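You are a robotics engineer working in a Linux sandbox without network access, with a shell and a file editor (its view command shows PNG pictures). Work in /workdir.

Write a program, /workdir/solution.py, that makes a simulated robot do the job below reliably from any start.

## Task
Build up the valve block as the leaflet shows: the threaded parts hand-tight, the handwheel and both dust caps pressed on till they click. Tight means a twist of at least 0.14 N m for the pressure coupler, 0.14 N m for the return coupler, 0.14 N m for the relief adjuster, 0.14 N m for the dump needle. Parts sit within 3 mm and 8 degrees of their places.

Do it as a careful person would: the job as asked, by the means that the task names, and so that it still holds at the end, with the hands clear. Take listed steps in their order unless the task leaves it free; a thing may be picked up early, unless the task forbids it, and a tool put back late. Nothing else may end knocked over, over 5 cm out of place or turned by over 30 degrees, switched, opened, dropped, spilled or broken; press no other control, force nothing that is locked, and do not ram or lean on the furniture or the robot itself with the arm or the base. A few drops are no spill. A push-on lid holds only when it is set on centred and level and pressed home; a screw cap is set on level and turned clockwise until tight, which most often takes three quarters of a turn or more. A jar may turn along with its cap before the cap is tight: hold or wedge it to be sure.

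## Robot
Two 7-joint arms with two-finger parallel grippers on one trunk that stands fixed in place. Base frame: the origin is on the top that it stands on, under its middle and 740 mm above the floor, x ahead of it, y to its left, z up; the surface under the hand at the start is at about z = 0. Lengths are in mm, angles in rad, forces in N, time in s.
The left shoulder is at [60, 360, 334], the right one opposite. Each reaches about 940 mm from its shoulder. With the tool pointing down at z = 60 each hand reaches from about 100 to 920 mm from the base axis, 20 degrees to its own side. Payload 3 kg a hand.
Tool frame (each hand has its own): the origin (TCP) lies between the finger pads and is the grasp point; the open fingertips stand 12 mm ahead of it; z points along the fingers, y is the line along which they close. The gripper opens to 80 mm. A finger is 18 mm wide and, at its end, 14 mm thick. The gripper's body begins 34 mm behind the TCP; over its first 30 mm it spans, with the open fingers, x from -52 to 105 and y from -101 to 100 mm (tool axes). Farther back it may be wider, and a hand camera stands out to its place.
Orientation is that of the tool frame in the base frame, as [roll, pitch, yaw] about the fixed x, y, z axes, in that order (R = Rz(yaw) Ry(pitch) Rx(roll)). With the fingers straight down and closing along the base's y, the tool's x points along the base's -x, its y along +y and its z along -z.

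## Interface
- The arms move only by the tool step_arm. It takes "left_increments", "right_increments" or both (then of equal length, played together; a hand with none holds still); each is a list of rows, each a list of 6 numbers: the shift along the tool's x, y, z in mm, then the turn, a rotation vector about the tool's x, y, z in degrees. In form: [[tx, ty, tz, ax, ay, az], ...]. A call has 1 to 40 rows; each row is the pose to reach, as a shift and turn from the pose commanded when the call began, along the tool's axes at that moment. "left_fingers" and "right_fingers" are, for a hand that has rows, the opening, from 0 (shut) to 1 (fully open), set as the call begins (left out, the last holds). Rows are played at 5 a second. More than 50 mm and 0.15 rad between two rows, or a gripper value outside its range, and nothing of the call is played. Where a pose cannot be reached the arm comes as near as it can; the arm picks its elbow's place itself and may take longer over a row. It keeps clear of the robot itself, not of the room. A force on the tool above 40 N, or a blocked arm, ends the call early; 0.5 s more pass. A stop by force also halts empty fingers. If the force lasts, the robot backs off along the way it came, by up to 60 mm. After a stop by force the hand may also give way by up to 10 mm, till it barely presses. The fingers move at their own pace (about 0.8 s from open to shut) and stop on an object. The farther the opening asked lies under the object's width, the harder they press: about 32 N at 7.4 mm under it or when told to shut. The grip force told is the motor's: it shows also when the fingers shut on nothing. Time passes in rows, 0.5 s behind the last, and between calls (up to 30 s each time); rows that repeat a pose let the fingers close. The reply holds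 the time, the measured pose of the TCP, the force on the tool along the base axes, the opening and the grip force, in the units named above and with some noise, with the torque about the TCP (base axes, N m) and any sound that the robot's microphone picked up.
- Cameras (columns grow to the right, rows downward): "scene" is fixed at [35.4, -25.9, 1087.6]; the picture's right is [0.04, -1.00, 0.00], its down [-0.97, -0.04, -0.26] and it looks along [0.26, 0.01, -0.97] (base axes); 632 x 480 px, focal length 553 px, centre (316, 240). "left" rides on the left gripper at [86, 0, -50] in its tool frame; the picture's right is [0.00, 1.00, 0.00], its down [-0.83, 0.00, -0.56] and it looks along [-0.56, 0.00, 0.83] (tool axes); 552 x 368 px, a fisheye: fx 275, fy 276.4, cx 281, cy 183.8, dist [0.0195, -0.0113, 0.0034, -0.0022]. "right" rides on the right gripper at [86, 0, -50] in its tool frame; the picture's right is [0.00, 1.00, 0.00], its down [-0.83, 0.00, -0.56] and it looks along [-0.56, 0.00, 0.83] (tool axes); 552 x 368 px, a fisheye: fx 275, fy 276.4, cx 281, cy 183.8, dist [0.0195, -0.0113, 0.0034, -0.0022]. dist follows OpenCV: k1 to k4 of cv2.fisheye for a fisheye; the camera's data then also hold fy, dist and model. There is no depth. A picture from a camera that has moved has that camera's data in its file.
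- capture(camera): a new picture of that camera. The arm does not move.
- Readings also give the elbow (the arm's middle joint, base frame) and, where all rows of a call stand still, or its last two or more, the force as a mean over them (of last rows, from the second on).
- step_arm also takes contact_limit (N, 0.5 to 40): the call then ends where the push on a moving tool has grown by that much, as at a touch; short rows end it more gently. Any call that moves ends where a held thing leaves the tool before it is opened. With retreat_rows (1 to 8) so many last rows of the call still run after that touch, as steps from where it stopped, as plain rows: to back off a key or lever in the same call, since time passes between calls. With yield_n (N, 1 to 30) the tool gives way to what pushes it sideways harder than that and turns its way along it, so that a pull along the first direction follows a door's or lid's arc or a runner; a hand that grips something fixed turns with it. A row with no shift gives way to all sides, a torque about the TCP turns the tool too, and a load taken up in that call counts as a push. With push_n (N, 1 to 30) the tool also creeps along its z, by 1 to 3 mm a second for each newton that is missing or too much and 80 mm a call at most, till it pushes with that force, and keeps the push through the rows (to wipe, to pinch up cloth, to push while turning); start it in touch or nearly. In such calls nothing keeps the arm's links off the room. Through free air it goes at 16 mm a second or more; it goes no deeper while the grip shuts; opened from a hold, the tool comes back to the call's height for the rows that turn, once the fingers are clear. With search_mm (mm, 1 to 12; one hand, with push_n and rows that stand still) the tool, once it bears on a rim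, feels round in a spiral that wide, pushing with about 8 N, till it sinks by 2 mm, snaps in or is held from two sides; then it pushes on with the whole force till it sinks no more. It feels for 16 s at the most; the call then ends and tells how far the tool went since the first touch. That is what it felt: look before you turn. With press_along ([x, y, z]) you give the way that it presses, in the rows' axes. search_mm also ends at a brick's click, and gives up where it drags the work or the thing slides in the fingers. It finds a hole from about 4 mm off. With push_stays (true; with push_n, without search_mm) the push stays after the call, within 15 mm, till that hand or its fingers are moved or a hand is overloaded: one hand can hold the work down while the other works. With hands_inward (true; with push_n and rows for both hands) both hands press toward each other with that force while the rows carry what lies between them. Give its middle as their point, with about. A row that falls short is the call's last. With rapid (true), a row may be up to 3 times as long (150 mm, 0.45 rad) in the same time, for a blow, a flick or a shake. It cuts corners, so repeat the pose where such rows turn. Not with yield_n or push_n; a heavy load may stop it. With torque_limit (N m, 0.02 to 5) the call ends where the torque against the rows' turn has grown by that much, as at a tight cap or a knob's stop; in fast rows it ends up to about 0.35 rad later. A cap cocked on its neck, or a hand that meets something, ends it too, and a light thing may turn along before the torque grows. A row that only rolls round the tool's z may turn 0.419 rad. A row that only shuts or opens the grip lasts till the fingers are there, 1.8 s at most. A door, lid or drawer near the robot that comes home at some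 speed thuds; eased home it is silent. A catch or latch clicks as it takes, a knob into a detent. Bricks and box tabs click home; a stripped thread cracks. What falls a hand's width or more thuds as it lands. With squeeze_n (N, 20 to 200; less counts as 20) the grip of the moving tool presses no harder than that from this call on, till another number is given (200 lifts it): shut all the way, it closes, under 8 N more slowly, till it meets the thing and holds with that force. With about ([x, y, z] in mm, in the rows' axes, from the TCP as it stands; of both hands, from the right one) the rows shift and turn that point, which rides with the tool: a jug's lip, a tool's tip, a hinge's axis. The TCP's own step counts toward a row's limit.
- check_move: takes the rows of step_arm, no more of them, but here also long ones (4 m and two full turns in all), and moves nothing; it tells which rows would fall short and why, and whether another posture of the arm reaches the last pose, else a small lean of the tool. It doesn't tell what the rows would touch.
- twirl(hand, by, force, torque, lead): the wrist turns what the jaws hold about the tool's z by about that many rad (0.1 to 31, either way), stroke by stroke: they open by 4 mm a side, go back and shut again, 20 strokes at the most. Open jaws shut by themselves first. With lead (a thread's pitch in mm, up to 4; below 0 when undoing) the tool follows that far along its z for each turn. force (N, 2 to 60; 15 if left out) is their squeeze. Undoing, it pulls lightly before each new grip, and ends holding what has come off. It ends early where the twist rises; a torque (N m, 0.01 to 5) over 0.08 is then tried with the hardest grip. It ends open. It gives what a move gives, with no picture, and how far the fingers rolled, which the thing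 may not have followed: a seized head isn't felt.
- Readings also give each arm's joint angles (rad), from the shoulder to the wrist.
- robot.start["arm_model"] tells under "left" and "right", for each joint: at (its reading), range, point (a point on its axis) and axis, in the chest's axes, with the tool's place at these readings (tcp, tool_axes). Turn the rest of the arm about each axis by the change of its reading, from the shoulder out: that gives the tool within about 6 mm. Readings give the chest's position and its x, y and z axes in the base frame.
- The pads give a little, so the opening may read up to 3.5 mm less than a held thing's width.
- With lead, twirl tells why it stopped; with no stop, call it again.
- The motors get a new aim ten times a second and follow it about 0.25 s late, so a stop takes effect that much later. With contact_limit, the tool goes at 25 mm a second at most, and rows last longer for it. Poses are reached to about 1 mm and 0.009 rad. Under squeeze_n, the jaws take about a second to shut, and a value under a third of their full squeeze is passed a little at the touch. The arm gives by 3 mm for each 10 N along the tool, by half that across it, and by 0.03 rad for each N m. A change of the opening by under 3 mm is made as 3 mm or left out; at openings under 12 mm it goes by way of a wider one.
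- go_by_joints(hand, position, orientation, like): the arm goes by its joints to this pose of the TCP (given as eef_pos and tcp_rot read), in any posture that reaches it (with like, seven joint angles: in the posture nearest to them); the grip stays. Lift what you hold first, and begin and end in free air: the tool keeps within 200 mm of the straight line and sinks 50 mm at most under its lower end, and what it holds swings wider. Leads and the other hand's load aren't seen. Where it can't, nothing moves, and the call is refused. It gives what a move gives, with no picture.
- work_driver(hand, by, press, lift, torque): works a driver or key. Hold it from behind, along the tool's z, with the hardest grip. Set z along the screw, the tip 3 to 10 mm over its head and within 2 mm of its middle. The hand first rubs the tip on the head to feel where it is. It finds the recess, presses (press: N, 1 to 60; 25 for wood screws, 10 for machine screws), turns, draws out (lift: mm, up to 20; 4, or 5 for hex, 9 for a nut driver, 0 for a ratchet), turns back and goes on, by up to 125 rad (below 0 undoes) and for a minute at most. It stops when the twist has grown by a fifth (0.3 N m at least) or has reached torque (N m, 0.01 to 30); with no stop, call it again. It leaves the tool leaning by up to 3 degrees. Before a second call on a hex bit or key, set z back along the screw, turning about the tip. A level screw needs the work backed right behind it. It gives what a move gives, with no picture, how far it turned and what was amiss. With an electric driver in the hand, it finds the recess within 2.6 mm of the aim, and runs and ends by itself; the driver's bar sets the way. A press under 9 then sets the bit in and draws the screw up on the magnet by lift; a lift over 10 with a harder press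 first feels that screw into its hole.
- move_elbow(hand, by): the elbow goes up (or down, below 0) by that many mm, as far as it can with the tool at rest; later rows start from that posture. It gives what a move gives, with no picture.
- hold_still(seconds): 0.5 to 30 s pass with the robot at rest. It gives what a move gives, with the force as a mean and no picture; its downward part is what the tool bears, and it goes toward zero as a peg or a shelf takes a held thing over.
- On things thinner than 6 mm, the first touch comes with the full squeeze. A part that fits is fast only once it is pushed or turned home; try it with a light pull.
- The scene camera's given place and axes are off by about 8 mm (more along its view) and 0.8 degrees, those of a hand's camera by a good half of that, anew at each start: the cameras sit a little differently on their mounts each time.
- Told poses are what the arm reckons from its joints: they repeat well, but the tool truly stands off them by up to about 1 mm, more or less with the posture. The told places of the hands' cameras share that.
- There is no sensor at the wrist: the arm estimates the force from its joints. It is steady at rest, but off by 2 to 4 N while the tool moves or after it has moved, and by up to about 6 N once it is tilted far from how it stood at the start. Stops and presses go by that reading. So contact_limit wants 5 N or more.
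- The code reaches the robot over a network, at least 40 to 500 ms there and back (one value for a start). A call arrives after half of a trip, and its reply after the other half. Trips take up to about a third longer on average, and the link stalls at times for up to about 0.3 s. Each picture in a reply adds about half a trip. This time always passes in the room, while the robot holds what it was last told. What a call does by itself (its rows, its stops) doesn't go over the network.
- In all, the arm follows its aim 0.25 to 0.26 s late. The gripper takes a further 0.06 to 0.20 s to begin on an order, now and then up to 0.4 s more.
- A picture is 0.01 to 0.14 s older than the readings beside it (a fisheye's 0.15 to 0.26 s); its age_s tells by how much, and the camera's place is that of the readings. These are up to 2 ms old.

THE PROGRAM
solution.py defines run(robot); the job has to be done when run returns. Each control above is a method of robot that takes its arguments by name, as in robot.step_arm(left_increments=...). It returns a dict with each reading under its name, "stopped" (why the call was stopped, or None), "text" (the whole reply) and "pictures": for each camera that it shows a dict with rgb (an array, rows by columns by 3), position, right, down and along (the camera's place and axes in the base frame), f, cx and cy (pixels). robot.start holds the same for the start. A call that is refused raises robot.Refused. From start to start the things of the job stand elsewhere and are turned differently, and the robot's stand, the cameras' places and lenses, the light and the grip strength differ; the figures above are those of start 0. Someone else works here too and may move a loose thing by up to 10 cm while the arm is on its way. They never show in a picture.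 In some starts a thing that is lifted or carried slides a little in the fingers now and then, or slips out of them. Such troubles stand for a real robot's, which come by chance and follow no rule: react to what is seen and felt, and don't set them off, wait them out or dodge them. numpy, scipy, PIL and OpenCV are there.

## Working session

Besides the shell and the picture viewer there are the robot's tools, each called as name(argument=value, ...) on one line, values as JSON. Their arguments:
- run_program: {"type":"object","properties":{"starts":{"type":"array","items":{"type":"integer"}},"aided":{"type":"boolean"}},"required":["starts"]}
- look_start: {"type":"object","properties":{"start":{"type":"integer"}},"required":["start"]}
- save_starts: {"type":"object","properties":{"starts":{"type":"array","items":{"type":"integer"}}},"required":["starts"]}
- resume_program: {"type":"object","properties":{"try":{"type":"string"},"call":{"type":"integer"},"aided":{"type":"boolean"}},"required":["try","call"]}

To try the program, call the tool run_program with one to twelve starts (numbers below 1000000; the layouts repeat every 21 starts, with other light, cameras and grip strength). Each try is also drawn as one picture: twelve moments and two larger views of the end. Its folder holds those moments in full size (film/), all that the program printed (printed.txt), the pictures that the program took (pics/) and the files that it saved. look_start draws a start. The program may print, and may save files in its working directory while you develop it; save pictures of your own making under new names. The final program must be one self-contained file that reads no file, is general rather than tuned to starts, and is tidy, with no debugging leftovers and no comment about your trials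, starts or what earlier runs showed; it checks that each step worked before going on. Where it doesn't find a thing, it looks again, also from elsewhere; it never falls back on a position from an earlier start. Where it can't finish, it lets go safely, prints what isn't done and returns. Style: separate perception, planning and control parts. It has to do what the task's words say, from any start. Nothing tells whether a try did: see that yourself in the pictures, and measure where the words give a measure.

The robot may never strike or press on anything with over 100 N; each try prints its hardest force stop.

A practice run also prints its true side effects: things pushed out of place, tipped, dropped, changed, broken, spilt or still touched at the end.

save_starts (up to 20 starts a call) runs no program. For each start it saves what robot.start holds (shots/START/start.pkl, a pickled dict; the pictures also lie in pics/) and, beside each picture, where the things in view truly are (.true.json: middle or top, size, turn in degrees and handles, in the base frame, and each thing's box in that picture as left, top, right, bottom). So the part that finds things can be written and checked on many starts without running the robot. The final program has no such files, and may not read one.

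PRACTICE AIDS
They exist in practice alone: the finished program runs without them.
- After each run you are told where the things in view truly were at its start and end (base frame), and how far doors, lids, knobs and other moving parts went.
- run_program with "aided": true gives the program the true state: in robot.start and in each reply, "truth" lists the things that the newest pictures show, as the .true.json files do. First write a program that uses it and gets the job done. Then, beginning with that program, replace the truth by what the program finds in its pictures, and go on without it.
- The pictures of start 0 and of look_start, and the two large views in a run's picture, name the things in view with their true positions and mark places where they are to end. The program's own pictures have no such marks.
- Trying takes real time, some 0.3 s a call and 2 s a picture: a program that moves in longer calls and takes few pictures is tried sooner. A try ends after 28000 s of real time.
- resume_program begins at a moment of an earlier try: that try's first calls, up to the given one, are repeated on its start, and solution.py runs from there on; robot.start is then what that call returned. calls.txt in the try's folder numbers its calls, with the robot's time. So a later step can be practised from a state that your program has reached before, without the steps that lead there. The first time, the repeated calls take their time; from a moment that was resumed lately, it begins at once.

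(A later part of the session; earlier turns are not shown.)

```bash
cd /workdir && cat src/50_rig.py src/70_work.py src/80_job.py
```

```text
# ======================================================================================
# Control: the robot's moves and readings
# ======================================================================================

class Slipped(Trouble):
    """The part that was held has left the fingers."""


class Blocked(Trouble):
    """The arm cannot go where it was to go; it stands in free air."""


class Rig:
    """The robot's controls, in terms of poses in the base frame."""

    def __init__(self, robot):
        self.robot, self.reply, self.sounds = robot, robot.start, ""
        self.chains = {hand: Chain(hand, robot.start) for hand in HANDS}
        self.mounts = {hand: CAMERA for hand in HANDS}
        self.aims = {hand: self.pose(hand) for hand in HANDS}        # rows count from the pose last commanded
        self.passed = {hand: [] for hand in HANDS}
        self.refused = {hand: [] for hand in HANDS}
        self.mast = mast_solids()
        self.feet = [solid for hand in HANDS for solid in foot_solids(self.chains[hand].shoulder)]

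    def outline(self):
        """The parts of the robot that never move out of a camera's way."""
        return self.mast + self.feet + [cylinder(level(*chain.shoulder[:2]), 65, 140, 400) for chain in self.chains.values()]

    def pose(self, hand):
        return Pose(np.array(self.reply[f"{hand}_eef_pos"], float),
                    Rotation.from_euler("xyz", self.reply[f"{hand}_tcp_rot"]).as_matrix())

    def posture(self, hand):
        return np.array(self.reply[f"{hand}_joint angles"], float)

    def width(self, hand):
        return self.reply[f"{hand}_width"]

    def order(self, control, **arguments):
        """Give one order. Returns why it was stopped, or an empty text."""
        try:
            self.reply = getattr(self.robot, control)(**arguments)
        except self.robot.Refused as refusal:
            raise Blocked(f"the robot refused: {refusal}") from None
        self.sounds += str(self.reply.get("heard", ""))
        stop = self.reply["stopped"] or ""
        if "left the tool" in stop:
            self.aims = {hand: self.pose(hand) for hand in HANDS}
            raise Slipped("the part slipped out of the fingers")
        return stop

    def travel(self, hand, space, posture):
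        """Go to a posture by the joints, round whatever is in the way."""
        trouble = Blocked("found no clear way for the arm")
        for margin, stride in ((15, 1.6), (25, 0.6), (6, 0.6)):
            route = space.route(self.posture(hand), posture, margin, self.passed[hand][-12:])
            try:
                for waypoint in route or ():
                    self._stride(hand, waypoint, stride)
                if route:
                    return
            except Blocked as refusal:
                trouble = refusal
        self.refused[hand].append(posture)
        raise trouble

    def _stride(self, hand, goal, stride):
        self.passed[hand].append(self.posture(hand))
        postures = np.linspace(self.posture(hand), goal, int(np.abs(goal - self.posture(hand)).max() / stride) + 2)
        for before, posture in zip(postures, postures[1:]):
            stop = self._by_joints(hand, posture)
            if stop:
                self.refused[hand].append(goal)
                self._by_joints(hand, before)
                raise Trouble(stop)

    def _by_joints(self, hand, posture):
        tool = self.chains[hand].tool(posture)
        stop = self.order("go_by_joints", hand=hand, position=tool.p.tolist(), like=posture.tolist(),
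                          orientation=Rotation.from_matrix(tool.R).as_euler("xyz").tolist())
        self.aims[hand] = self.pose(hand) if stop else tool
        return stop

    def glide(self, hand, goal, pace=15.0, opening=None, **options):
        """Move the tool straight to a pose, by `pace` mm a row. Returns why it stopped short, if it did."""
        start = self.aims[hand]
        whole = figures_of(start.inverse() @ goal)
        count = 1 + int(max(np.linalg.norm(whole[:3]) / pace, np.linalg.norm(whole[3:]) / 8))
        stop = self._rows(hand, np.outer(np.linspace(0, 1, min(count, 40) + 1)[1:], whole), opening, **options)
        share = figures_of(start.inverse() @ self.pose(hand)) @ whole / max(whole @ whole, 1e-6) if stop else 1
        self.aims[hand] = start @ nudged(np.clip(share, 0, 1) * whole)
        return stop

    def lower(self, hand, goal, above, pace, limit):
        """Brings the tool from so far above down to a pose, making up on the way for how it lags behind its aim.

        It stops where it meets a force over the limit. Returns how far above the goal it ends.
        """
        lag = np.zeros(3)
        for point in (goal.shifted(above + 7 * unit(above)), goal.shifted(above)):
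            self.glide(hand, point.shifted(lag), 8)
            lag += np.clip(point.p - self.pose(hand).p, -1, 1)
        self.glide(hand, goal.shifted(lag), pace, contact_limit=limit)
        return (self.pose(hand).p - goal.p) @ unit(above)

    def fingers(self, hand, opening):
        """Open or shut the fingers, with the tool at rest. Returns the opening that they come to."""
        self._rows(hand, np.zeros((1, 6)), opening)
        return self.width(hand)

    def roll_to(self, hand, R):
        """Turn the tool about its own axis till it stands like this."""
        angle = figures_of(Pose(np.zeros(3), self.aims[hand].R.T @ R))[5]
        self._rows(hand, np.outer(np.linspace(0, angle, int(abs(angle) / 23) + 2)[1:], np.eye(6)[5]), None)
        self.aims[hand] = self.aims[hand] @ level(0, 0, 0, angle)

    def twirl(self, hand, angle):
        """Turn what stands between the fingers along its thread, and let go. Returns whether it got tight."""
        start = self.aims[hand]
        stop = self.order("twirl", hand=hand, by=np.radians(angle), force=25, torque=TIGHT, lead=THREAD_PITCH)
        roll = figures_of(start.inverse() @ self.pose(hand))[5]
        self.aims[hand] = start @ level(0, 0, THREAD_PITCH * roll / 360, roll)
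        if "hold nothing" in stop:
            raise Trouble("there is nothing between the fingers to turn")
        return "rose to the torque" in stop

    def _rows(self, hand, rows, opening, **options):
        if opening is not None:
            options[f"{hand}_fingers"] = float(np.clip(opening / 80, 0, 1))
        return self.order("step_arm", **{f"{hand}_increments": rows.tolist()}, **options)

    def view(self, hand):
        self.order("hold_still", seconds=0.5)
        picture = self.robot.capture(camera=hand)["pictures"][hand]
        return View(hand, picture, self.pose(hand), self.mounts[hand], self.width(hand))


class Arms:
    """Brings a hand to its work and back; the other arm is parked meanwhile."""

    def __init__(self, rig, plan):
        self.rig, self.plan = rig, plan

    def rise(self, height):
        for hand in HANDS:
            tool = self.rig.pose(hand)
            if tool.p[2] < height:
                self.rig.glide(hand, tool.shifted((height - tool.p[2]) * UP), 25)

    def park(self, hand):
        if np.abs(self.rig.posture(hand) - PARKED).max() > 0.3:
            self.rig.travel(hand, self.plan.airspace(hand, 80, None, self.rig.posture(other(hand))), PARKED)

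    def go(self, reach, held=None):
        self.park(other(reach.hand))
        self.rig.travel(reach.hand, self.plan.airspace(reach.hand, self.rig.width(reach.hand), held), reach.posture)

    @contextmanager
    def at(self, planning, held=None):
        """The hand hovers over its work, and comes back there however the work ends.

        planning() gives the reach, or None; it is asked anew where the arm cannot go there.
        """
        for _ in range(5):
            reach = planning()
            with suppress(Blocked):
                if reach:
                    self.go(reach, held)
                    break
        else:
            raise Blocked("found no way for the hand to its work")
        try:
            yield reach
        finally:
            self.rig.glide(reach.hand, reach.hover, 10)


# ======================================================================================
# Control: handling the parts
# ======================================================================================

@dataclass
class Load:
    """A part between a hand's fingers, with its pose in the tool frame."""
    hand: str
    part: Item
    width: float


class Fitter:
    """Picks parts up, sets them in or down, screws them tight, presses them home and feels how they sit."""

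    def __init__(self, lookout):
        self.lookout, self.arms, self.rig = lookout, lookout.arms, lookout.rig
        self.plan, self.bench = lookout.plan, lookout.bench
        self.load = None

    def pick(self, item, clues, transfer):
        grasp, hand, rig = transfer.grasp, transfer.pick.hand, self.rig
        planned = [transfer.pick]
        with self.arms.at(lambda: planned.pop() if planned else self.plan.picking(hand, item, grasp)) as reach:
            way = reach.hover.p - reach.goal.p
            above = way * min(1, (item.top + 4 - lowest(reach.goal, FINGER_SPHERES)) / way[2])
            rig.glide(hand, reach.goal.shifted(above + 12 * unit(way)), opening=grasp.opening)
            goal = self.lookout.confirm(hand, item, clues).pose @ item.pose.inverse() @ reach.goal
            if rig.lower(hand, goal, above, 5, 8) > 1.5:
                raise Trouble(f"the hand met something on its way down to the {item.kind.name}")
            if not grasp.fits(rig.fingers(hand, 0)):
                rig.fingers(hand, grasp.opening)
                raise Trouble(f"the fingers did not close on the {item.kind.name} as they should")
            self.lookout.lose(item)
            self.load = Load(hand, Item(item.kind, reach.goal.inverse() @ grasp.part.pose), rig.width(hand))

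    def _carrying(self, targets):
        load = self.load
        return self.arms.at(lambda: self.plan.placing(load.hand, load.part, load.width, targets), load.part)

    def _release(self):
        load, self.load = self.load, None
        self.rig.fingers(load.hand, load.width + RELEASE_GAP)
        return Item(load.part.kind, self.rig.pose(load.hand) @ load.part.pose)

    def set_down(self, targets):
        with self._carrying(targets) as reach:
            self.rig.lower(reach.hand, reach.goal.shifted(-1.0 * UP), 9 * UP, 1.5, 6)
            self.bench.loose.append(self._release())

    def insert(self, step):
        """Sets the held part in or on its port, feeling round where it does not go in at once, and lets go."""
        rig, load = self.rig, self.load
        with self._carrying(self.plan.seat_targets(step)) as reach:
            hand, foot = reach.hand, reach.goal @ load.part.pose
            above = (self.bench.mouth(step) + 6 - foot.p[2]) * UP
            rig.glide(hand, reach.goal.shifted(above + 12 * UP), 10)
            middle = reach.goal.shifted(block_drift(rig.view(hand), self.bench))
            shortfalls = []
            for aside in PROBES:
                shortfalls.append(rig.lower(hand, middle.shifted(aside), above, 1.5, 7))
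                if shortfalls[-1] < 2.2:
                    break
                rig.glide(hand, middle.shifted(aside + above), 5)
            else:
                if min(shortfalls) > 6:
                    raise Trouble(f"the {step} does not go in")
                rig.lower(hand, middle.shifted(PROBES[np.argmin(shortfalls)]), above, 1.5, 7)
            self._release()

    def screw(self, step):
        """Turns a threaded part clockwise, stroke by stroke. Returns whether it got tight."""
        with self.arms.at(lambda: self.plan.turning(step)) as reach:
            hand, rig, stroke = reach.hand, self.rig, reach.stroke
            rig.glide(hand, Pose(reach.goal.p + (step.entry - step.home) * UP, reach.hover.R), 8, step.kind.twirl_opening)
            for _ in range(int(360 * ((step.entry - step.home) / THREAD_PITCH + 3) / stroke)):
                if rig.twirl(hand, stroke):
                    return True
                rig.roll_to(hand, reach.hover.R)
        return False

    def gauge(self, step):
        """Feels with the shut fingertips how high a part stands in its port; presses a push fit home first.

        Returns the height of its foot, or None where it is not there.
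        """
        rig, kind = self.rig, step.kind
        with self.arms.at(lambda: self.plan.touching(step)) as reach:
            hand = reach.hand

            def touch(pace, force):
                rig.glide(hand, reach.goal, pace, contact_limit=force)
                return rig.pose(hand).p[2] - FINGERTIP - kind.height

            rig.glide(hand, reach.hover, opening=0)
            foot = touch(1.5, 8)
            if step.fastening == "press" and step.home - 2 < foot < step.entry + 4:
                foot = touch(0.5, PRESS_FORCE)
            if step.fastening == "none" and abs(foot - step.home) < 3:
                rig.glide(hand, reach.goal.shifted(18 * UP))
                rig.fingers(hand, 2 * kind.radius + 12)
                rig.glide(hand, reach.goal, 5, contact_limit=8)
                girth = rig.fingers(hand, 0)
                rig.fingers(hand, 2 * kind.radius + 12)
                if abs(girth - 2 * kind.radius_at(kind.height) + 0.8) > 2:
                    return None
            return foot if foot > step.home - 3 else None


# ======================================================================================
# The job
# ======================================================================================

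class Job:
    """The leaflet's steps in their order, each checked and tried anew where it went wrong."""

    def __init__(self, robot):
        self.rig, self.bench = Rig(robot), Bench()
        self.plan = Planner(self.rig, self.bench)
        self.arms = Arms(self.rig, self.plan)
        self.lookout = Lookout(self.arms)
        self.fitter = Fitter(self.lookout)
        self.done = []
        self.placed = None                   # the current step's part, once it is at its port
        self.perch = None                    # the height at which it got stuck there

    def build(self):
        self.arms.rise(350)
        self.lookout.survey(self.lookout.find_fixtures())
        for step in STEPS:
            self.fit(step)
            self.done.append(step)

    def fit(self, step):
        for _ in range(ATTEMPTS):
            try:
                if not self.placed:
                    self.bring(step)
                return self.fasten(step)
            except Trouble as trouble:
                print(f"{step}: {trouble}")
                self.empty_hand(step, isinstance(trouble, Slipped))
        raise Trouble(f"gave up on the {step}")

    def bring(self, step):
        """Fetches the step's part and sets it at its port, by way of another place if it lies awkwardly."""
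        for _ in range(4):
            perch, self.perch = self.perch, None
            item, clues = self.lookout.perched(step, perch) if perch else self.lookout.locate(step.kind)
            direct = self.plan.transfer(item, self.plan.seat_targets(step))
            transfer = direct or self.plan.restaging(item)
            if not transfer:
                raise Trouble(f"found no way to take the {item.kind.name}")
            self.fitter.pick(item, clues, transfer)
            if direct:
                self.rig.sounds = ""
                self.fitter.insert(step)
                return self.note_placed(step)
            self.fitter.set_down(transfer.targets)
        raise Trouble(f"cannot get a fitting grip on the {step.kind.name}")

    def note_placed(self, step):
        self.placed = Item(step.kind, self.bench.seat(step, step.home if step.fastening == "none" else step.entry))
        self.bench.fitted.append(self.placed)

    def fasten(self, step):
        """Screws or presses the placed part home, and checks how it sits."""
        tight = step.fastening != "screw" or self.fitter.screw(step)
        foot = self.fitter.gauge(step)
        if foot is None or foot > max(step.home + SEAT_TOLERANCE, step.entry * (step.fastening == "screw")):
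            self.bench.fitted.remove(self.placed)
            self.lookout.trail.append(self.placed.centre)
            self.placed, self.perch = None, foot
            raise Trouble("it is not in its port" if foot is None else f"it stands {foot - step.home:.0f} mm too high")
        if not tight or foot > step.home + SEAT_TOLERANCE:
            raise Trouble("it is not tight yet")
        if step.fastening == "press" and "snap" not in self.rig.sounds:
            raise Trouble("it has not clicked yet")
        self.placed.pose, self.placed = self.bench.seat(step, step.home), None

    def empty_hand(self, step, slipped):
        """Sets down what is still held, or notes where it fell."""
        load = self.fitter.load
        if load and not slipped:
            held = Item(load.part.kind, self.rig.pose(load.hand) @ load.part.pose)
            with suppress(Trouble):
                self.fitter.set_down(self.plan.free_targets(held.kind, held.lies * (90 + held.kind.lean), held.centre))
        if self.fitter.load:
            self.lookout.trail.append(self.rig.pose(load.hand).p)
            self.fitter.load = None
            self.rig.fingers(load.hand, 80)

    def finish(self):
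        for hand in HANDS:
            self.arms.park(hand)


def run(robot):
    job = Job(robot)
    try:
        job.build()
    except Trouble as trouble:
        print(f"Stopped: {trouble}.")
    job.finish()
    left = [str(step) for step in STEPS if step not in job.done]
    print("Not done: " + ", ".join(left) + "." if left else "The valve block is built up.")
```

```bash
cd /workdir && cat src/45_plan.py src/60_look.py dev/w1.py
```

```text
# ======================================================================================
# Planning: viewpoints, grasps and the ways to them
# ======================================================================================

PARKED = np.array([-1.0, -0.3, 0.0, 1.9, 0.0, 1.5, 0.0])
YAWS = np.arange(-180, 180, 15)
WRIST_SPHERE = (0, 0, -200, 66)
RELEASE_GAP = 14.0                           # how much the fingers open to let go
STROKES = (120, 60)                          # these bring the pads back onto a hexagon's flats


def other(hand):
    return HANDS[1 - HANDS.index(hand)]


def lowest(pose, spheres):
    return (pose.apply(spheres[:, :3])[:, 2] - spheres[:, 3]).min()


def part_spheres(item):
    """Spheres that fill a part."""
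    inset = min(item.kind.radius, item.kind.height / 2) * 0.8
    heights = np.linspace(inset, item.kind.height - inset, 2 + item.kind.height // 14)
    return np.c_[item.pose.apply(np.outer(heights, UP)), item.kind.radius_at(heights)]


def pointing_down(place, yaw):
    return place @ Pose(np.zeros(3), turn("z", yaw) @ DOWN)


def way_out(goal, direction, rise):
    """Tool poses from the goal outward, till the tool has risen so far and is over all loose parts."""
    rise = max(rise, LOOSE_HEIGHT + 2 - lowest(goal, np.r_[gripper_spheres(40), [WRIST_SPHERE]]))
    return [goal.shifted(direction * share * rise / direction[2]) for share in (0, 0.12, 0.3, 0.5, 0.75, 1)]


@dataclass
class Reach:
    """A way to a piece of work: by the joints to a posture in free air, then straight to the goal."""
    hand: str
    posture: np.ndarray
    path: list                               # tool poses, from the goal out to free air
    cost: float
    stroke: float = 0.0                      # how far the hand has room to turn at its work

    @property
    def goal(self):
        return self.path[0]

    @property
    def hover(self):
        return self.path[-1]


@dataclass
class Grasp:
    """Tool poses that hold a part in the same way, and differ by a turn about its axis."""
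    part: Item
    tools: list
    width: float
    opening: float
    cost: float

    def fits(self, width):
        """Whether fingers that read this opening hold the part as meant; the pads give, a hexagon has corners."""
        return -3.5 < width - self.width < 0.16 * self.width + 1


@dataclass
class Target:
    """A pose for a held part, and how far the hand is to rise from there."""
    pose: Pose
    rise: float
    cost: float


@dataclass
class Transfer:
    grasp: Grasp
    pick: Reach
    targets: list


def bearing(kind, in_hand):
    """The radius of the band that the pads would meet, and over what length they would bear on it."""
    heights = np.arange(0.5, kind.height)
    x, _, z = in_hand.apply(np.outer(heights, UP)).T
    radii = kind.radius_at(heights)
    beyond = np.max([PAD_X[0] - x, x - PAD_X[1], PAD_Z[0] - z, z - PAD_Z[1]], 0)
    if beyond.min() > 0:
        return 0.0, 0
    radius = radii[beyond < 2.5].max()
    return radius, int(((beyond <= 0) & (radii > radius - 0.9)).sum())


def grasps(item, floor):
    """The ways to take a part that stands or lies on a floor of this height."""
    kind, lying = item.kind, item.lies
    axis = item.pose.z if lying else UP
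    styles = []
    if lying:
        for yaw, pitch, height in grid((0, 180), (-25, -15, 0, 15, 30, 45), np.arange(6, kind.height + 5, 4)):
            R = turn("z", np.degrees(np.arctan2(axis[1], axis[0])) + yaw) @ turn("y", pitch) @ DOWN
            styles.append((item.pose.apply(height * UP), R, 0, abs(pitch) / 60 + abs(height - kind.grip) / 30))
    else:
        heights = np.array([0, 4, 8, 11, -5]) + kind.grip
        for pitch, height, aside in grid((0, 15, -15, 25, -25, 35, 45, 55), heights, (0, 3.5, -3.5, 6, -6)):
            point = item.centre + (height - kind.height / 2) * UP
            cost = abs(pitch) / 15 + abs(height - kind.grip) / 5 + abs(aside) / 3
            styles.append((point, turn("y", pitch) @ DOWN, aside, cost))
    found = []
    for point, R, aside, cost in styles:
        tool = Pose(point - aside * R[:, 0], R)
        tool = tool.shifted(max(0, floor + 1.8 - lowest(tool, FINGER_SPHERES)) * UP)
        radius, length = bearing(kind, tool.inverse() @ item.pose)
        if length >= 5:
            middle = Pose(item.centre, np.eye(3))
            tools = [middle @ level(0, 0, 0, yaw) @ middle.inverse() @ tool for yaw in ([0] if lying else YAWS)]
            found += [Grasp(item, tools, 2 * radius, 2.3 * radius + gap, cost + max(0, 12 - length) / 3 + extra)
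                      for gap, extra in ((16, 0), (7, 2.5))]
    return found


class Planner:
    """Works out where the arms are to go; it moves nothing."""

    def __init__(self, rig, bench):
        self.rig, self.bench = rig, bench

    def space(self, hand, opening, without=(), other_posture=PARKED):
        centres, radii, _ = self.rig.chains[other(hand)].spheres([other_posture], gripper_spheres(80))
        solids = self.rig.mast + [solid.grown(OWN_BODY_MARGIN) for solid in self.rig.feet]
        return Space(self.rig.chains[hand], gripper_spheres(opening), solids + self.bench.obstacles(without),
                     (centres[0], radii))

    def airspace(self, hand, opening=80, held=None, other_posture=PARKED):
        """The space for long moves, which keeps over loose parts whether they are known or not."""
        space = self.space(hand, opening, (), other_posture)
        space.solids.append(box(level(0, 0), (-500, -1500, -10), (1500, 1500, LOOSE_HEIGHT - 16)))
        if held:
            space.tool_spheres = np.r_[space.tool_spheres, part_spheres(held)]
        return space

    def crowding(self, hand, postures):
        """How far the wrist comes within a hand's breadth of the other arm's column, where moves get refused."""
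        centres, radii, links = self.rig.chains[hand].spheres(postures, gripper_spheres(0))
        gaps = np.linalg.norm(centres[:, links >= 4, :2] - self.rig.chains[other(hand)].shoulder[:2], axis=-1) - radii[links >= 4]
        return np.maximum(170 - gaps.min(1), 0)

    def effort(self, hand, postures):
        """What it costs to go to these postures and to work in them."""
        chain, moved = self.rig.chains[hand], np.abs(self.rig.posture(other(hand)) - PARKED).max() > 0.3
        shunned = sum(np.abs(postures - posture)[:, :5].max(1) < 0.4 for posture in self.rig.refused[hand])
        elbow_aside = np.abs(np.sin(postures[:, 1]) * np.sin(postures[:, 2]))
        return (0.2 * np.linalg.norm(postures - self.rig.posture(hand), axis=1) + 0.3 * moved + 4 * shunned
                + self.crowding(hand, postures) / 40 + 3 * np.clip(elbow_aside - 0.4, 0, 1)
                + 5 * np.clip(0.35 - chain.room(postures), 0, 1) + 3 * np.clip(np.abs(postures[:, 4]) - 1.5, 0, 0.6))

    def reach(self, hand, space, paths, costs=0.0, seeds=6):
        """The best of these paths, which have equally many tool poses, that the arm can follow."""
        if not paths:
            return None
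        chain = space.chain
        p, R = np.array([[pose.p for pose in path] for path in paths]), np.array([[pose.R for pose in path] for path in paths])
        gaps = space.tool_gaps(p.reshape(-1, 3), R.reshape(-1, 3, 3)).reshape(len(paths), p.shape[1], -1).min(1)
        cost = costs + 0.15 * (np.clip(1 - gaps / 9, 0, 1) ** 2).sum(1) + np.abs(p[:, 0, 1] - chain.shoulder[1]) / 900
        clear = np.flatnonzero(gaps.min(1) > 0)
        clear = clear[np.argsort(cost[clear])][:30]
        if not len(clear):
            return None
        seeds = max(seeds, 24 // len(clear))
        which = np.repeat(clear, seeds)
        postures, cost = chain.seeds(p[which, 0]), cost[which]
        postures[::seeds] = self.rig.posture(hand)
        strain = np.zeros(len(which))
        for index in range(p.shape[1]):
            before = postures
            postures, good = chain.solve(p[which, index], R[which, index], before, *((8, 0.0) if index else ()))
            good &= (chain.room(postures) > 0.06) & ((np.abs(postures - before).max(1) < 0.5) | (index == 0))
            which, postures, cost, strain = which[good], postures[good], cost[good], strain[good]
            gap = space.clearance(postures, tool=False) if len(which) else strain
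            strain = np.maximum(strain, 0.06 * np.clip(20 - gap, 0, 20) + self.effort(hand, postures))
            which, postures, cost, strain = which[gap > 0], postures[gap > 0], cost[gap > 0], strain[gap > 0]
            if not len(which):
                return None
        best = np.argmin(cost + strain)
        return Reach(hand, postures[best], paths[which[best]], (cost + strain)[best])

    def viewpoints(self, points, distance, times, most, hands=HANDS):
        """Poses from which each point is seen so many times, from differing sides and about so far."""
        options = [option for hand in hands for option in self._camera_places(hand, points, distance, 90 + 8 * most)]
        if not options:
            return []
        cameras = [option.goal @ CAMERA for option in options]
        eyes = np.array([camera.p for camera in cameras])[:, None]
        local = np.array([camera.inverse().apply(points) for camera in cameras])
        across, downward = (np.degrees(np.arctan2(local[..., axis], local[..., 2])) for axis in (0, 1))
        quality = np.clip(3.2 - 2 * np.linalg.norm(local, axis=-1) / distance, 0, 1)
        quality *= (np.abs(across) < 46) & (np.abs(downward - 5) < 26)
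        quality *= in_sight(self.rig.outline() + (self.bench.obstacles() if self.bench.leaflet else []), eyes, points)
        directions, costs = unit(points - eyes), np.array([option.cost for option in options])
        wanting, chosen = np.full(len(points), float(times)), []
        while len(chosen) < most:
            gains = np.minimum(quality, wanting).sum(1)
            best = np.argmax(gains / (3 + costs))
            if gains[best] < 0.05 * len(points) / most:
                break
            chosen.append(options[best])
            wanting = np.maximum(wanting - quality[best], 0)
            novelty = np.minimum(np.linalg.norm(directions - directions[best], axis=-1) / 0.7, 1)
            quality = quality * np.where(quality[best] > 0, novelty, 1)
            costs = costs + [0.5 * (option.hand != options[best].hand) * (len(chosen) == 1) for option in options]
        return self._tour(chosen)

    def _camera_places(self, hand, points, distance, count):
        targets = points[RANDOM.integers(len(points), size=count)]
        azimuth, elevation = RANDOM.uniform(-180, 180, count), RANDOM.uniform(40, 88, count)
        R = turn("z", azimuth + RANDOM.normal(0, 12, count)) @ turn("y", np.clip(elevation - 62, -12, 25)) @ DOWN
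        p = targets - distance * (turn("z", azimuth) @ turn("y", elevation))[:, :, 0] - R @ CAMERA.p
        p[:, 2] = np.maximum(p[:, 2], LOOSE_HEIGHT + 20)
        space, which = self.airspace(hand), np.tile(np.arange(count), 2)
        seeds = space.chain.seeds(p[which])
        seeds[:, 4] = np.clip(seeds[:, 4], -0.5, 0.5)
        postures, good = space.chain.solve(p[which], R[which], seeds)
        good &= (space.chain.room(postures) > 0.12) & (space.clearance(postures) > 14) & (np.abs(postures[:, 4]) < 1.8)
        costs = self.effort(hand, postures) + np.abs(p[which, 1] - space.chain.shoulder[1]) / 400
        return [Reach(hand, postures[i], [Pose(p[which[i]], R[which[i]])], costs[i]) for i in np.flatnonzero(good)]

    def _tour(self, reaches):
        """The reaches hand by hand, each time the nearest next."""
        tour = []
        for hand in sorted(HANDS, key=lambda hand: -np.abs(self.rig.posture(hand) - PARKED).max()):
            left, posture = [reach for reach in reaches if reach.hand == hand], self.rig.posture(hand)
            while left:
                tour.append(left.pop(int(np.argmin([np.linalg.norm(reach.posture - posture) for reach in left]))))
                posture = tour[-1].posture
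        return tour

    def picking(self, hand, item, grasp):
        """The best way for this hand to one of the grasp's tool poses, and out again with the part."""
        space, paths, costs = self.space(hand, grasp.opening, [item]), [], []
        gaps = space.tool_gaps(np.array([tool.p for tool in grasp.tools]), np.array([tool.R for tool in grasp.tools]))
        if gaps.min(1).max() <= 0:
            return None
        spheres = part_spheres(item)
        rise = LOOSE_HEIGHT + 2 - lowest(level(0, 0), spheres)
        for tool in (tool for tool, gap in zip(grasp.tools, gaps.min(1)) if gap > 0):
            ways = [UP] if tool.z[2] < -0.99 else [-tool.z, UP]
            paths += [way_out(tool, way, rise) for way in ways]
            costs += [0.3 * index for index in range(len(ways))]
        shifts = np.array([[pose.p - path[0].p for pose in path[2:]] for path in paths])
        free = (distance_to(space.solids, shifts[:, :, None] + spheres[:, :3]) > spheres[:, 3] - 1).all((1, 2))
        return self.reach(hand, space, [path for path, ok in zip(paths, free) if ok], np.array(costs)[free])

    def placing(self, hand, held, width, targets):
        """The best way to bring a held part to one of the targets, turned to any yaw."""
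        away = held.pose.R.T @ UP
        in_hand = held.pose @ level(0, 0, 0, np.degrees(np.arctan2(away[1] * (abs(away[0]) > 0.2), away[0])))
        paths, costs = [], []
        for target in targets:
            first = way_out(target.pose @ in_hand.inverse(), UP, target.rise)
            middle = Pose(Item(held.kind, target.pose).centre, np.eye(3))
            for yaw in YAWS:
                spin = middle @ level(0, 0, 0, yaw) @ middle.inverse()
                paths.append([spin @ tool for tool in first])
                costs.append(target.cost + (spin @ target.pose).z[0] + np.hypot(*target.pose.z[:2]))
        return self.reach(hand, self.space(hand, width + RELEASE_GAP), paths, np.array(costs))

    def seat_targets(self, step):
        """Where a part may be let go at its port. One that drops in may be let go higher at need."""
        rise = max(self.bench.mouth(step) + 18 - step.entry, step.kind.height - step.kind.grip + 30)
        lifts = (0, 4, 8, 13) if step.fastening == "none" else (0,)
        return [Target(self.bench.seat(step, step.entry + lift), rise - lift, lift / 5) for lift in lifts]

    def free_targets(self, kind, tilt, avoid):
        """Roomy places to set a part down and take it anew, away from a place that did not serve."""
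        spots = grid(range(300, 541, 30), range(-600, 601, 30), (0,))
        room = distance_to(self.rig.outline() + self.bench.obstacles(), spots + 10 * UP)
        far = np.linalg.norm(spots - self.bench.block.p, axis=1)
        cost = np.clip(110 - room, 0, None) / 20 + far / 300 + 9 * (np.linalg.norm(spots - avoid, axis=1) < 50)
        chosen = []
        for _ in range(3):
            chosen.append(Target(kind.resting(spots[cost.argmin()] + UP, 0, tilt), LOOSE_HEIGHT, cost.min()))
            cost = cost + 9 * (np.linalg.norm(spots - spots[cost.argmin()], axis=1) < 120)
< truncated lines 287-290 >
...the boards' edges, where the hand can come in lower than on the bench."""
        return [Target(kind.resting(self.bench.place(board).apply((x, y, board.size[2] + 1)), 0, tilt), LOOSE_HEIGHT, 2)
                for board in (POPPET_BOARD, COUPLER_BOARD)
                for x, y in ((0, board.size[1] - 16), (0, 16 - board.size[1]))]

    def transfer(self, item, targets):
        """The best pick of a part from which the same hand can set it at one of the targets, or None."""
        best, best_cost, floor = None, np.inf, self.bench.floor(item.centre[None])[0]
        ends = [item, item.reversed()] if item.kind.reversible and item.tilt > 35 else [item]
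        hands = sorted(HANDS, key=lambda hand: abs(self.rig.chains[hand].shoulder[1] - item.centre[1]))
        for grasp in sorted((grasp for end in ends for grasp in grasps(end, floor)), key=lambda grasp: grasp.cost):
            if grasp.cost + 3 > best_cost:
                break
            for hand in hands:
                pick = self.picking(hand, item, grasp)
                if pick and grasp.cost + pick.cost < best_cost:
                    held = Item(item.kind, pick.goal.inverse() @ grasp.part.pose)
                    place = self.placing(hand, held, grasp.width, targets)
                    if place and grasp.cost + pick.cost + place.cost < best_cost:
                        best, best_cost = Transfer(grasp, pick, targets), grasp.cost + pick.cost + place.cost
        return best

    def restaging(self, item):
        """A transfer that brings a part nearer to standing upright where both hands can get at it."""
        kind, lying = item.kind, 90 + item.kind.lean
        if item.tilt < 35:
            return self.transfer(item, self.free_targets(kind, 0, item.centre))
        if item.tilt > 145:
            return self.transfer(item, self.free_targets(kind, lying, item.centre) + self.board_targets(kind, lying))
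        return self.transfer(item, self.free_targets(kind, lying, item.centre))

    def _at_port(self, step, opening, paths):
        reaches = [self.reach(hand, self.space(hand, opening, self.bench.stack(step)), paths) for hand in HANDS]
        return min(filter(None, reaches), key=lambda reach: reach.cost, default=None)

    def turning(self, step):
        """A way to a threaded part in its port with room for a stroke, which ends at the path's start."""
        tool, rise = self.bench.seat(step, step.home + step.kind.grip), step.kind.height - step.kind.grip + 40
        for stroke in STROKES:
            paths = [[pointing_down(tool, yaw - back) for back in np.arange(stroke, 0, -10)]
                     + way_out(pointing_down(tool, yaw), UP, rise) for yaw in range(-180, 180, 10)]
            reach = self._at_port(step, step.kind.twirl_opening, paths)
            if reach:
                return replace(reach, stroke=stroke)
        return None

    def touching(self, step):
        """A way for the fingers down onto the top of a part in its port, and to both sides of one that drops in."""
        tool = self.bench.seat(step, max(step.home + step.kind.height + 1, BLOCK.size[2] + FINGERTIP + 2.5))
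        opening = (2 * step.kind.radius + 12) * (step.fastening == "none")
        return self._at_port(step, opening, [way_out(pointing_down(tool, yaw), UP, 45) for yaw in YAWS])


# ======================================================================================
# Control: looking round
# ======================================================================================

class Lookout:
    """Takes the cameras to where they are needed, and keeps what is known of the bench up to date."""

    def __init__(self, arms):
        self.arms, self.rig, self.plan, self.bench = arms, arms.rig, arms.plan, arms.plan.bench
        self.trail = []                      # where parts were last seen or held before they went missing

    def watch(self, points, distance, times, most, hands=HANDS):
        """Views of these points; from farther off where the arms cannot get so near."""
        views = []
        for factor in (1, 1.4, 1.9):
            for reach in self.plan.viewpoints(points, factor * distance, times, most, hands):
                with suppress(Trouble):
                    self.arms.go(reach)
                    if self.rig.width(reach.hand) < 75:
                        self.rig.fingers(reach.hand, 80)
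                    views.append(self.rig.view(reach.hand))
            if len(views) >= 2:
                break
        return views

    def clues(self, views, wary=True):
        if not views:
            raise Blocked("cannot bring a camera to where it is needed")
        return [Clues(view, self.bench, self.rig.outline(), wary) for view in views]

    def find_fixtures(self):
        """Finds the block and the leaflet, and calibrates the cameras on the block and the boards."""
        bench, views = self.bench, []
        for _ in range(3):
            bench.leaflet = None
            views += self.watch(grid(range(150, 701, 50), range(-500, 501, 50), (40,)), 520, 2, 4)
            bench.block = find_block(views)
            if bench.block:
                calibrate(views, bench, self.rig.mounts)
                bench.leaflet = find_leaflet(views, bench.block)
            if bench.leaflet:
                holes = np.array([hole.pose.p + 2 * UP for hole in bench.holes()])
                close = [view for hand, side in zip(HANDS, (1, -1))
                         for view in self.watch(holes[side * (holes[:, 1] - bench.block.p[1]) > -100], 180, 4, 6, [hand])]
                if calibrate(views + close, bench, self.rig.mounts) > 0.7:
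                    bench.leaflet = find_leaflet(views + close, bench.block) or bench.leaflet
                    return close
        raise Trouble("cannot find the valve block and its leaflet")

    def places(self, low, high, spacing):
        """Points just over the bench, between these corners, where a part could be."""
        first, last = self.bench.block.p + WORK_AREA
        low, high = np.maximum(low, first), np.minimum(high, last)
        points = grid(*(np.arange(a + (b - a) % spacing / 2, b, spacing) for a, b in zip(low[:2], high[:2])), (0,))
        points[:, 2] = self.bench.floor(points) + 12
        return points[distance_to(self.rig.outline() + self.bench.stand(), points) > 10]

    def survey(self, views=()):
        """Finds all loose parts afresh."""
        low, high = self.bench.block.p + WORK_AREA
        clues = self.clues([*views, *self.watch(self.places(low, high, 40), 270, 2, 20)])
        self.bench.loose.clear()
        review(clues, self.bench)
        discover(clues, self.bench, low, high)

    def search(self, kind):
        """Looks for a missing part: round where it was last, then everywhere."""
        for spot, radius in [(spot, 120) for spot in self.trail[:-3:-1]] + [(spot, 240) for spot in self.trail[-1:]]:
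            clues = self.clues(self.watch(self.places(spot - radius, spot + radius, 30), 230, 3, radius // 24))
            review(clues, self.bench)
            discover(clues, self.bench, spot - radius, spot + radius)
            if any(item.kind is kind for item in self.bench.loose):
                return
        self.survey()

    def inspect(self, item):
        """Looks at a loose part from close by. Returns it as it is seen there, or None, and the clues."""
        points = self.places(item.centre - 45, item.centre + 45, 30)
        top = np.r_[item.centre[:2], item.top + 1]
        clues = self.clues(self.watch(np.r_[points, [top] * 5], 160, 2, 2))
        self.bench.loose.remove(item)
        review(clues, self.bench)
        unclaimed = deepcopy(clues)
        discover(clues, self.bench, item.centre - 30, item.centre + 30)
        there = [seen for seen in self.bench.loose if seen.kind is item.kind and np.linalg.norm(seen.centre - item.centre) < 25]
        return (there[-1] if there else None), unclaimed

    def locate(self, kind):
        """A loose part of this kind, just seen from close by, and the clues that show it."""
        for _ in range(6):
            known = [item for item in self.bench.loose if item.kind is kind]
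            if not known:
                self.search(kind)
                continue
            best = max(known, key=lambda item: item.match)
            item, clues = self.inspect(best)
            if item:
                return item, clues
            self.trail.append(best.centre)
        raise Trouble(f"cannot find the {kind.name}")

    def lose(self, item):
        """Notes that a loose part has left its place."""
        self.bench.loose.remove(item)
        self.trail.append(item.centre)

    def confirm(self, hand, item, clues):
        """A part that is about to be picked, as these clues and a last view from the hand over it show it."""
        last, = self.clues([self.rig.view(hand)], clues[0].wary)
        for known in self.bench.loose + self.bench.fitted:
            if known is not item:
                last.claim(known)
        seen = refit([last], item)
        if seen.match < 0 or (seen.match > CLEAR_MATCH and np.linalg.norm(seen.centre - item.centre) > 3.5):
            self.lose(item)
            raise Trouble(f"the {item.kind.name} is no longer where it was")
        return refit(clues + [last], item)

    def perched(self, step, foot):
        """A part that stands too high at its port, as it is seen there, and the clues that show it."""
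        item = Item(step.kind, self.bench.seat(step, foot))
        clues = self.clues(self.watch(item.centre + grid((-15, 15), (-15, 15), (item.kind.height / 2,)), 150, 2, 2), False)
        item = fit_part(clues, item, SLIDE, ((2, 4), (0.8, 1), (0.4, 1)))
        self.bench.loose.append(item)
        return item, clues


# ---- dev logging wrapper ----
import pickle,time,traceback,resource,builtins
np.set_printoptions(precision=1,suppress=True,linewidth=200)
BYNAME={k.name:k for k in KINDS}
LOGF=open('log.txt','w'); META=[]; G={'calls':0,'tag':'','truth':[]}
def log(*a): builtins.print('%7.1f #%d'%(G['rig'].reply['clock'],G['calls']),*a,file=LOGF,flush=True)
def print(*a): builtins.print('%.0f #%d'%(G['rig'].reply['clock'],G['calls']),*a); log('PRINT',*a)
def near_truth(item):
    T=[t for t in G['truth'] or [] if t['name']==item.kind.name]
    return min(T,key=lambda t:np.linalg.norm(item.centre-t['centre'])) if T else None
def desc(i,R=np.eye(3)):
    if i is None: return 'None'
    t=near_truth(i); s=f"{i.kind.name} c{i.centre} tilt{i.tilt:.1f} m{i.match:.2f} s{i.support:.0f}"
    return s+(f" ERR{(i.centre-t['centre'])@R} ttilt{t.get('tilt')}" if t else '')
def wrap(cls,name,after=None,before=None):
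    f=getattr(cls,name)
    def g(self,*a,**k):
        old=G['tag']; G['tag']=old+'/'+name; b=before(self,*a,**k) if before else None
        try: r=f(self,*a,**k)
        finally: G['tag']=old
        if after: after(self,r,b,*a,**k)
        return r
    setattr(cls,name,g)
_order=Rig.order
def order(self,control,**k):
    G['rig']=self; G['calls']+=1; h=k.get('hand') or ('left' if 'left_increments' in k else 'right')
    try: s=_order(self,control,**k)
    except Trouble as e:
        G['calls']-=isinstance(e,Blocked); log('  !!',control,h,e,self.pose(h).p,self.posture(h).round(2).tolist(),np.round(k.get('like',0),2).tolist()); raise
    r=self.reply
    if control!='hold_still' and (control!='go_by_joints' or s or r.get('heard')):
        T=self.pose(h); log('   ',control,h,T.p,'yaw%.0f'%np.degrees(np.arctan2(T.R[1,0],T.R[0,0])),'w',self.width(h),'F',r[h+'_contact_force'],'M',r[h+'_moment'],{x:r[x] for x in r if x in('heard','fingers rolled','strokes')} or '',s.replace('the force on the tool changed by as much as was asked; the commanded pose now lies on the row\'s line, as far along as the tool got','contact')[:120],'OUT OF REACH' if 'out of reach' in r['text'] else '')
    return s
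Rig.order=order
def view(self,hand):
    self.order("hold_still",seconds=0.5); r=self.robot.capture(camera=hand); G['calls']+=1; G['truth']=r.get('truth')
    v=View(hand,r['pictures'][hand],self.pose(hand),self.mounts[hand],self.width(hand)); B=G['job'].bench; ld=G['job'].fitter.load
    P=lambda p:p and (p.p,p.R); I=lambda i:(i.kind.name,P(i.pose))
    META.append(dict(call=G['calls'],hand=hand,tag=G['tag'],tool=P(v.tool),mount=P(self.mounts[hand]),width=self.width(hand),truth=G['truth'],block=P(B.block),leaflet=P(B.leaflet),loose=[I(i) for i in B.loose],fitted=[I(i) for i in B.fitted],load=ld and I(ld.part),step=G.get('step')))
    return v
Rig.view=view
wrap(Lookout,'find_fixtures',lambda s,r,b:log('block',s.bench.block.p,'leaflet',s.bench.leaflet.p))
wrap(Lookout,'survey',lambda s,r,b,*a:log('survey missing',[k.name for k in s.bench.missing()],[(i.kind.name,i.centre.round().tolist(),round(i.tilt),round(float(i.match),2)) for i in s.bench.loose]))
wrap(Lookout,'search',lambda s,r,b,k:log('searched',k.name,[desc(i) for i in s.bench.loose if i.kind is k]))
wrap(Lookout,'inspect',lambda s,r,b,i:log('inspect',desc(r[0])))
wrap(Lookout,'perched',lambda s,r,b,st,h:log('perched',desc(r[0])))
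wrap(Lookout,'confirm',lambda s,r,b,h,i,c:log('confirm',desc(r,s.rig.pose(h).R)))
def _pick(s,item,clues,t): log('pick',t.pick.hand,'pitch %.0f'%angle_between(t.pick.goal.z,-UP),'w%.1f o%.1f cost %.1f %.1f'%(t.grasp.width,t.grasp.opening,t.grasp.cost,t.pick.cost),'cpu %.0f'%time.process_time())
wrap(Fitter,'pick',None,_pick)
for n in ('insert','set_down','screw'): wrap(Fitter,n,None,lambda s,*a,n=n:log(n))
def _gauged(s,r,b,st):
    t=None
    if G['truth'] is not None:
        h=min(HANDS,key=lambda h:np.linalg.norm(s.rig.pose(h).p-s.bench.block.p)); s.rig.view(h); t=near_truth(Item(st.kind,s.bench.seat(st,st.home)))
    log('GAUGE',st,r and round(r,1),'home',st.home,'true',t and (t['foot_top_z'],t['tilt'],np.round(t['centre']-s.bench.seat(st,0).p,1)[:2].tolist()))
wrap(Fitter,'gauge',_gauged,lambda s,st:log('gauge'))
_drift=block_drift
def block_drift(v,B):
    d=_drift(v,B); ld=G['job'].fitter.load; it=Item(ld.part.kind,v.tool@ld.part.pose)
    log('HELD',ld.hand,desc(it,v.tool.R),'pitch %.0f'%angle_between(v.tool.z,-UP),'drift',d@v.tool.R,'yaw %.0f'%np.degrees(np.arctan2(v.tool.R[1,0],v.tool.R[0,0]))); return d
wrap(Rig,'lower',lambda s,r,b,h,goal,*a:log('LOWERED short %.1f'%r,'miss',(s.pose(h).p-goal.p)@goal.R))
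_travel=Rig.travel
def travel(s,h,sp,q):
    try: _travel(s,h,sp,q)
    except Blocked as e: log('BLOCKED',h,e,s.posture(h).round(2).tolist(),q.round(2).tolist()); raise
Rig.travel=travel
def _step(s,st): G['step']=STEPS.index(st); log('=====',st)
wrap(Job,'bring',None,_step); wrap(Job,'fasten',None,_step)
_init=Job.__init__
def init(self,robot): _init(self,robot); G['job']=self; G['rig']=self.rig
Job.__init__=init
_run=run
def run(robot):
    try: _run(robot)
    finally:
        pickle.dump(META,open('meta.pkl','wb')); print('cpu %.0f mem %d'%(time.process_time(),resource.getrusage(0).ru_maxrss/1000))
```

run_program(starts=[0,3], aided=true)

```text
start 0: the program ran to its end; ended at 1717 s after 860 calls; force stops 0; side effects: none; picture: runs/018_start0/film.png
truly, at the start (base frame, mm): check poppet middle [424.0, 314.0, 21.0], turned -2.0 degrees; check spring middle [391.0, 259.0, 16.0], turned 79.0 degrees; check poppet middle [437.0, 181.0, 21.0], turned 113.0 degrees; check spring middle [161.0, -33.0, 16.0], turned -72.0 degrees; relief poppet middle [190.0, 76.0, 21.0], turned 13.0 degrees; relief spring middle [235.0, -189.0, 26.0], turned 8.0 degrees; pressure coupler middle [331.0, -434.0, 33.0], turned -158.0 degrees; return coupler middle [362.0, -494.0, 28.0], turned 168.0 degrees; relief adjuster middle [212.0, -446.0, 19.0], turned 11.0 degrees; dump needle middle [480.0, -335.0, 28.0], turned -171.0 degrees; pressure dust cap middle [146.0, -213.0, 9.0], turned 122.0 degrees; return dust cap middle [400.0, -244.0, 12.0], turned -155.0 degrees; dump handwheel middle [269.0, 311.0, 9.0], turned -121.0 degrees; leaflet middle [577.0, -69.0, 133.0], turned -103.0 degrees; poppet board middle [290.0, 155.0, 10.0], turned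 -90.0 degrees; coupler board middle [290.0, -315.0, 12.0], turned -90.0 degrees
truly, at the end (base frame, mm): pressure coupler middle [318.0, -44.0, 83.0], turned -95.0 degrees; return coupler middle [318.0, -116.0, 78.0], turned -146.0 degrees; relief adjuster middle [262.0, -44.0, 69.0], turned 131.0 degrees; dump needle middle [262.0, -116.0, 70.0], turned -29.0 degrees; pressure dust cap middle [107.0, -265.0, 9.0], turned 131.0 degrees; return dust cap middle [400.0, -244.0, 12.0], turned -155.0 degrees; dump handwheel middle [262.0, -116.0, 95.0], turned -45.0 degrees
251 #179 check poppet at T: the part slipped out of the fingers
1584 #765 pressure dust cap at P: the pressure dust cap is no longer where it was
1621 #790 pressure dust cap at P: found no way to take the pressure dust cap
1642 #805 pressure dust cap at P: found no way to take the pressure dust cap
1651 #811 pressure dust cap at P: found no way to take the pressure dust cap
1665 #818 pressure dust cap at P: found no way to take the pressure dust cap
1679 #826 pressure dust cap at P: found no way to take the pressure dust cap
1694 #834 pressure dust cap at P: found no way to take the pressure dust cap
1707 #840 pressure dust cap at P: found no way to take the pressure dust cap
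1707 #840 Stopped: gave up on the pressure dust cap at P.
1717 #842 Not done: pressure dust cap at P, return dust cap at T.
1717 #842 cpu 124 mem 272

start 3: the program ran to its end; ended at 8988 s after 5506 calls; force stops 0; side effects: none; picture: runs/018_start3/film.png
truly, at the start (base frame, mm): check poppet middle [284.0, 235.0, 21.0], turned 29.0 degrees; check spring middle [294.0, 183.0, 16.0], turned 27.0 degrees; check poppet middle [335.0, 217.0, 21.0], turned 87.0 degrees; check spring middle [131.0, 2.0, 16.0], turned -128.0 degrees; relief poppet middle [234.0, 233.0, 21.0], turned 120.0 degrees; relief spring middle [184.0, 37.0, 16.0], turned 58.0 degrees; pressure coupler middle [150.0, -224.0, 33.0], turned -22.0 degrees; return coupler middle [192.0, -439.0, 28.0], turned 120.0 degrees; relief adjuster middle [158.0, -101.0, 19.0], turned -24.0 degrees; dump needle middle [189.0, -540.0, 28.0], turned -138.0 degrees; pressure dust cap middle [245.0, -594.0, 9.0], turned 62.0 degrees; return dust cap middle [418.0, -401.0, 12.0], turned 145.0 degrees; dump handwheel middle [418.0, 40.0, 9.0], turned -44.0 degrees; leaflet middle [584.0, -285.0, 133.0], turned -91.0 degrees; coupler board middle [290.0, -415.0, 12.0], turned -90.0 degrees
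truly, at the end (base frame, mm): pressure coupler middle [318.0, -144.0, 83.0], turned -5.0 degrees; return coupler middle [318.0, -216.0, 78.0], turned 180.0 degrees; relief adjuster middle [262.0, -144.0, 69.0], turned 7.0 degrees; dump needle middle [262.0, -216.0, 70.0], turned -57.0 degrees; pressure dust cap middle [318.0, -144.0, 119.0], turned 153.0 degrees; return dust cap middle [418.0, -401.0, 12.0], turned 145.0 degrees; dump handwheel middle [262.0, -216.0, 95.0], turned -89.0 degrees
1022 #515 relief adjuster at RELIEF: the relief adjuster is no longer where it was
1706 #802 pressure dust cap at P: it stands 6 mm too high
1719 #810 pressure dust cap at P: found no way to take the pressure dust cap
2865 #1526 pressure dust cap at P: cannot find the pressure dust cap
3814 #2138 pressure dust cap at P: cannot find the pressure dust cap
5089 #2963 pressure dust cap at P: cannot find the pressure dust cap
6366 #3791 pressure dust cap at P: cannot find the pressure dust cap
7641 #4618 pressure dust cap at P: cannot find the pressure dust cap
8975 #5458 pressure dust cap at P: cannot find the pressure dust cap
8975 #5458 Stopped: gave up on the pressure dust cap at P.
8988 #5460 Not done: pressure dust cap at P, return dust cap at T.
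8988 #5460 cpu 804 mem 456
```

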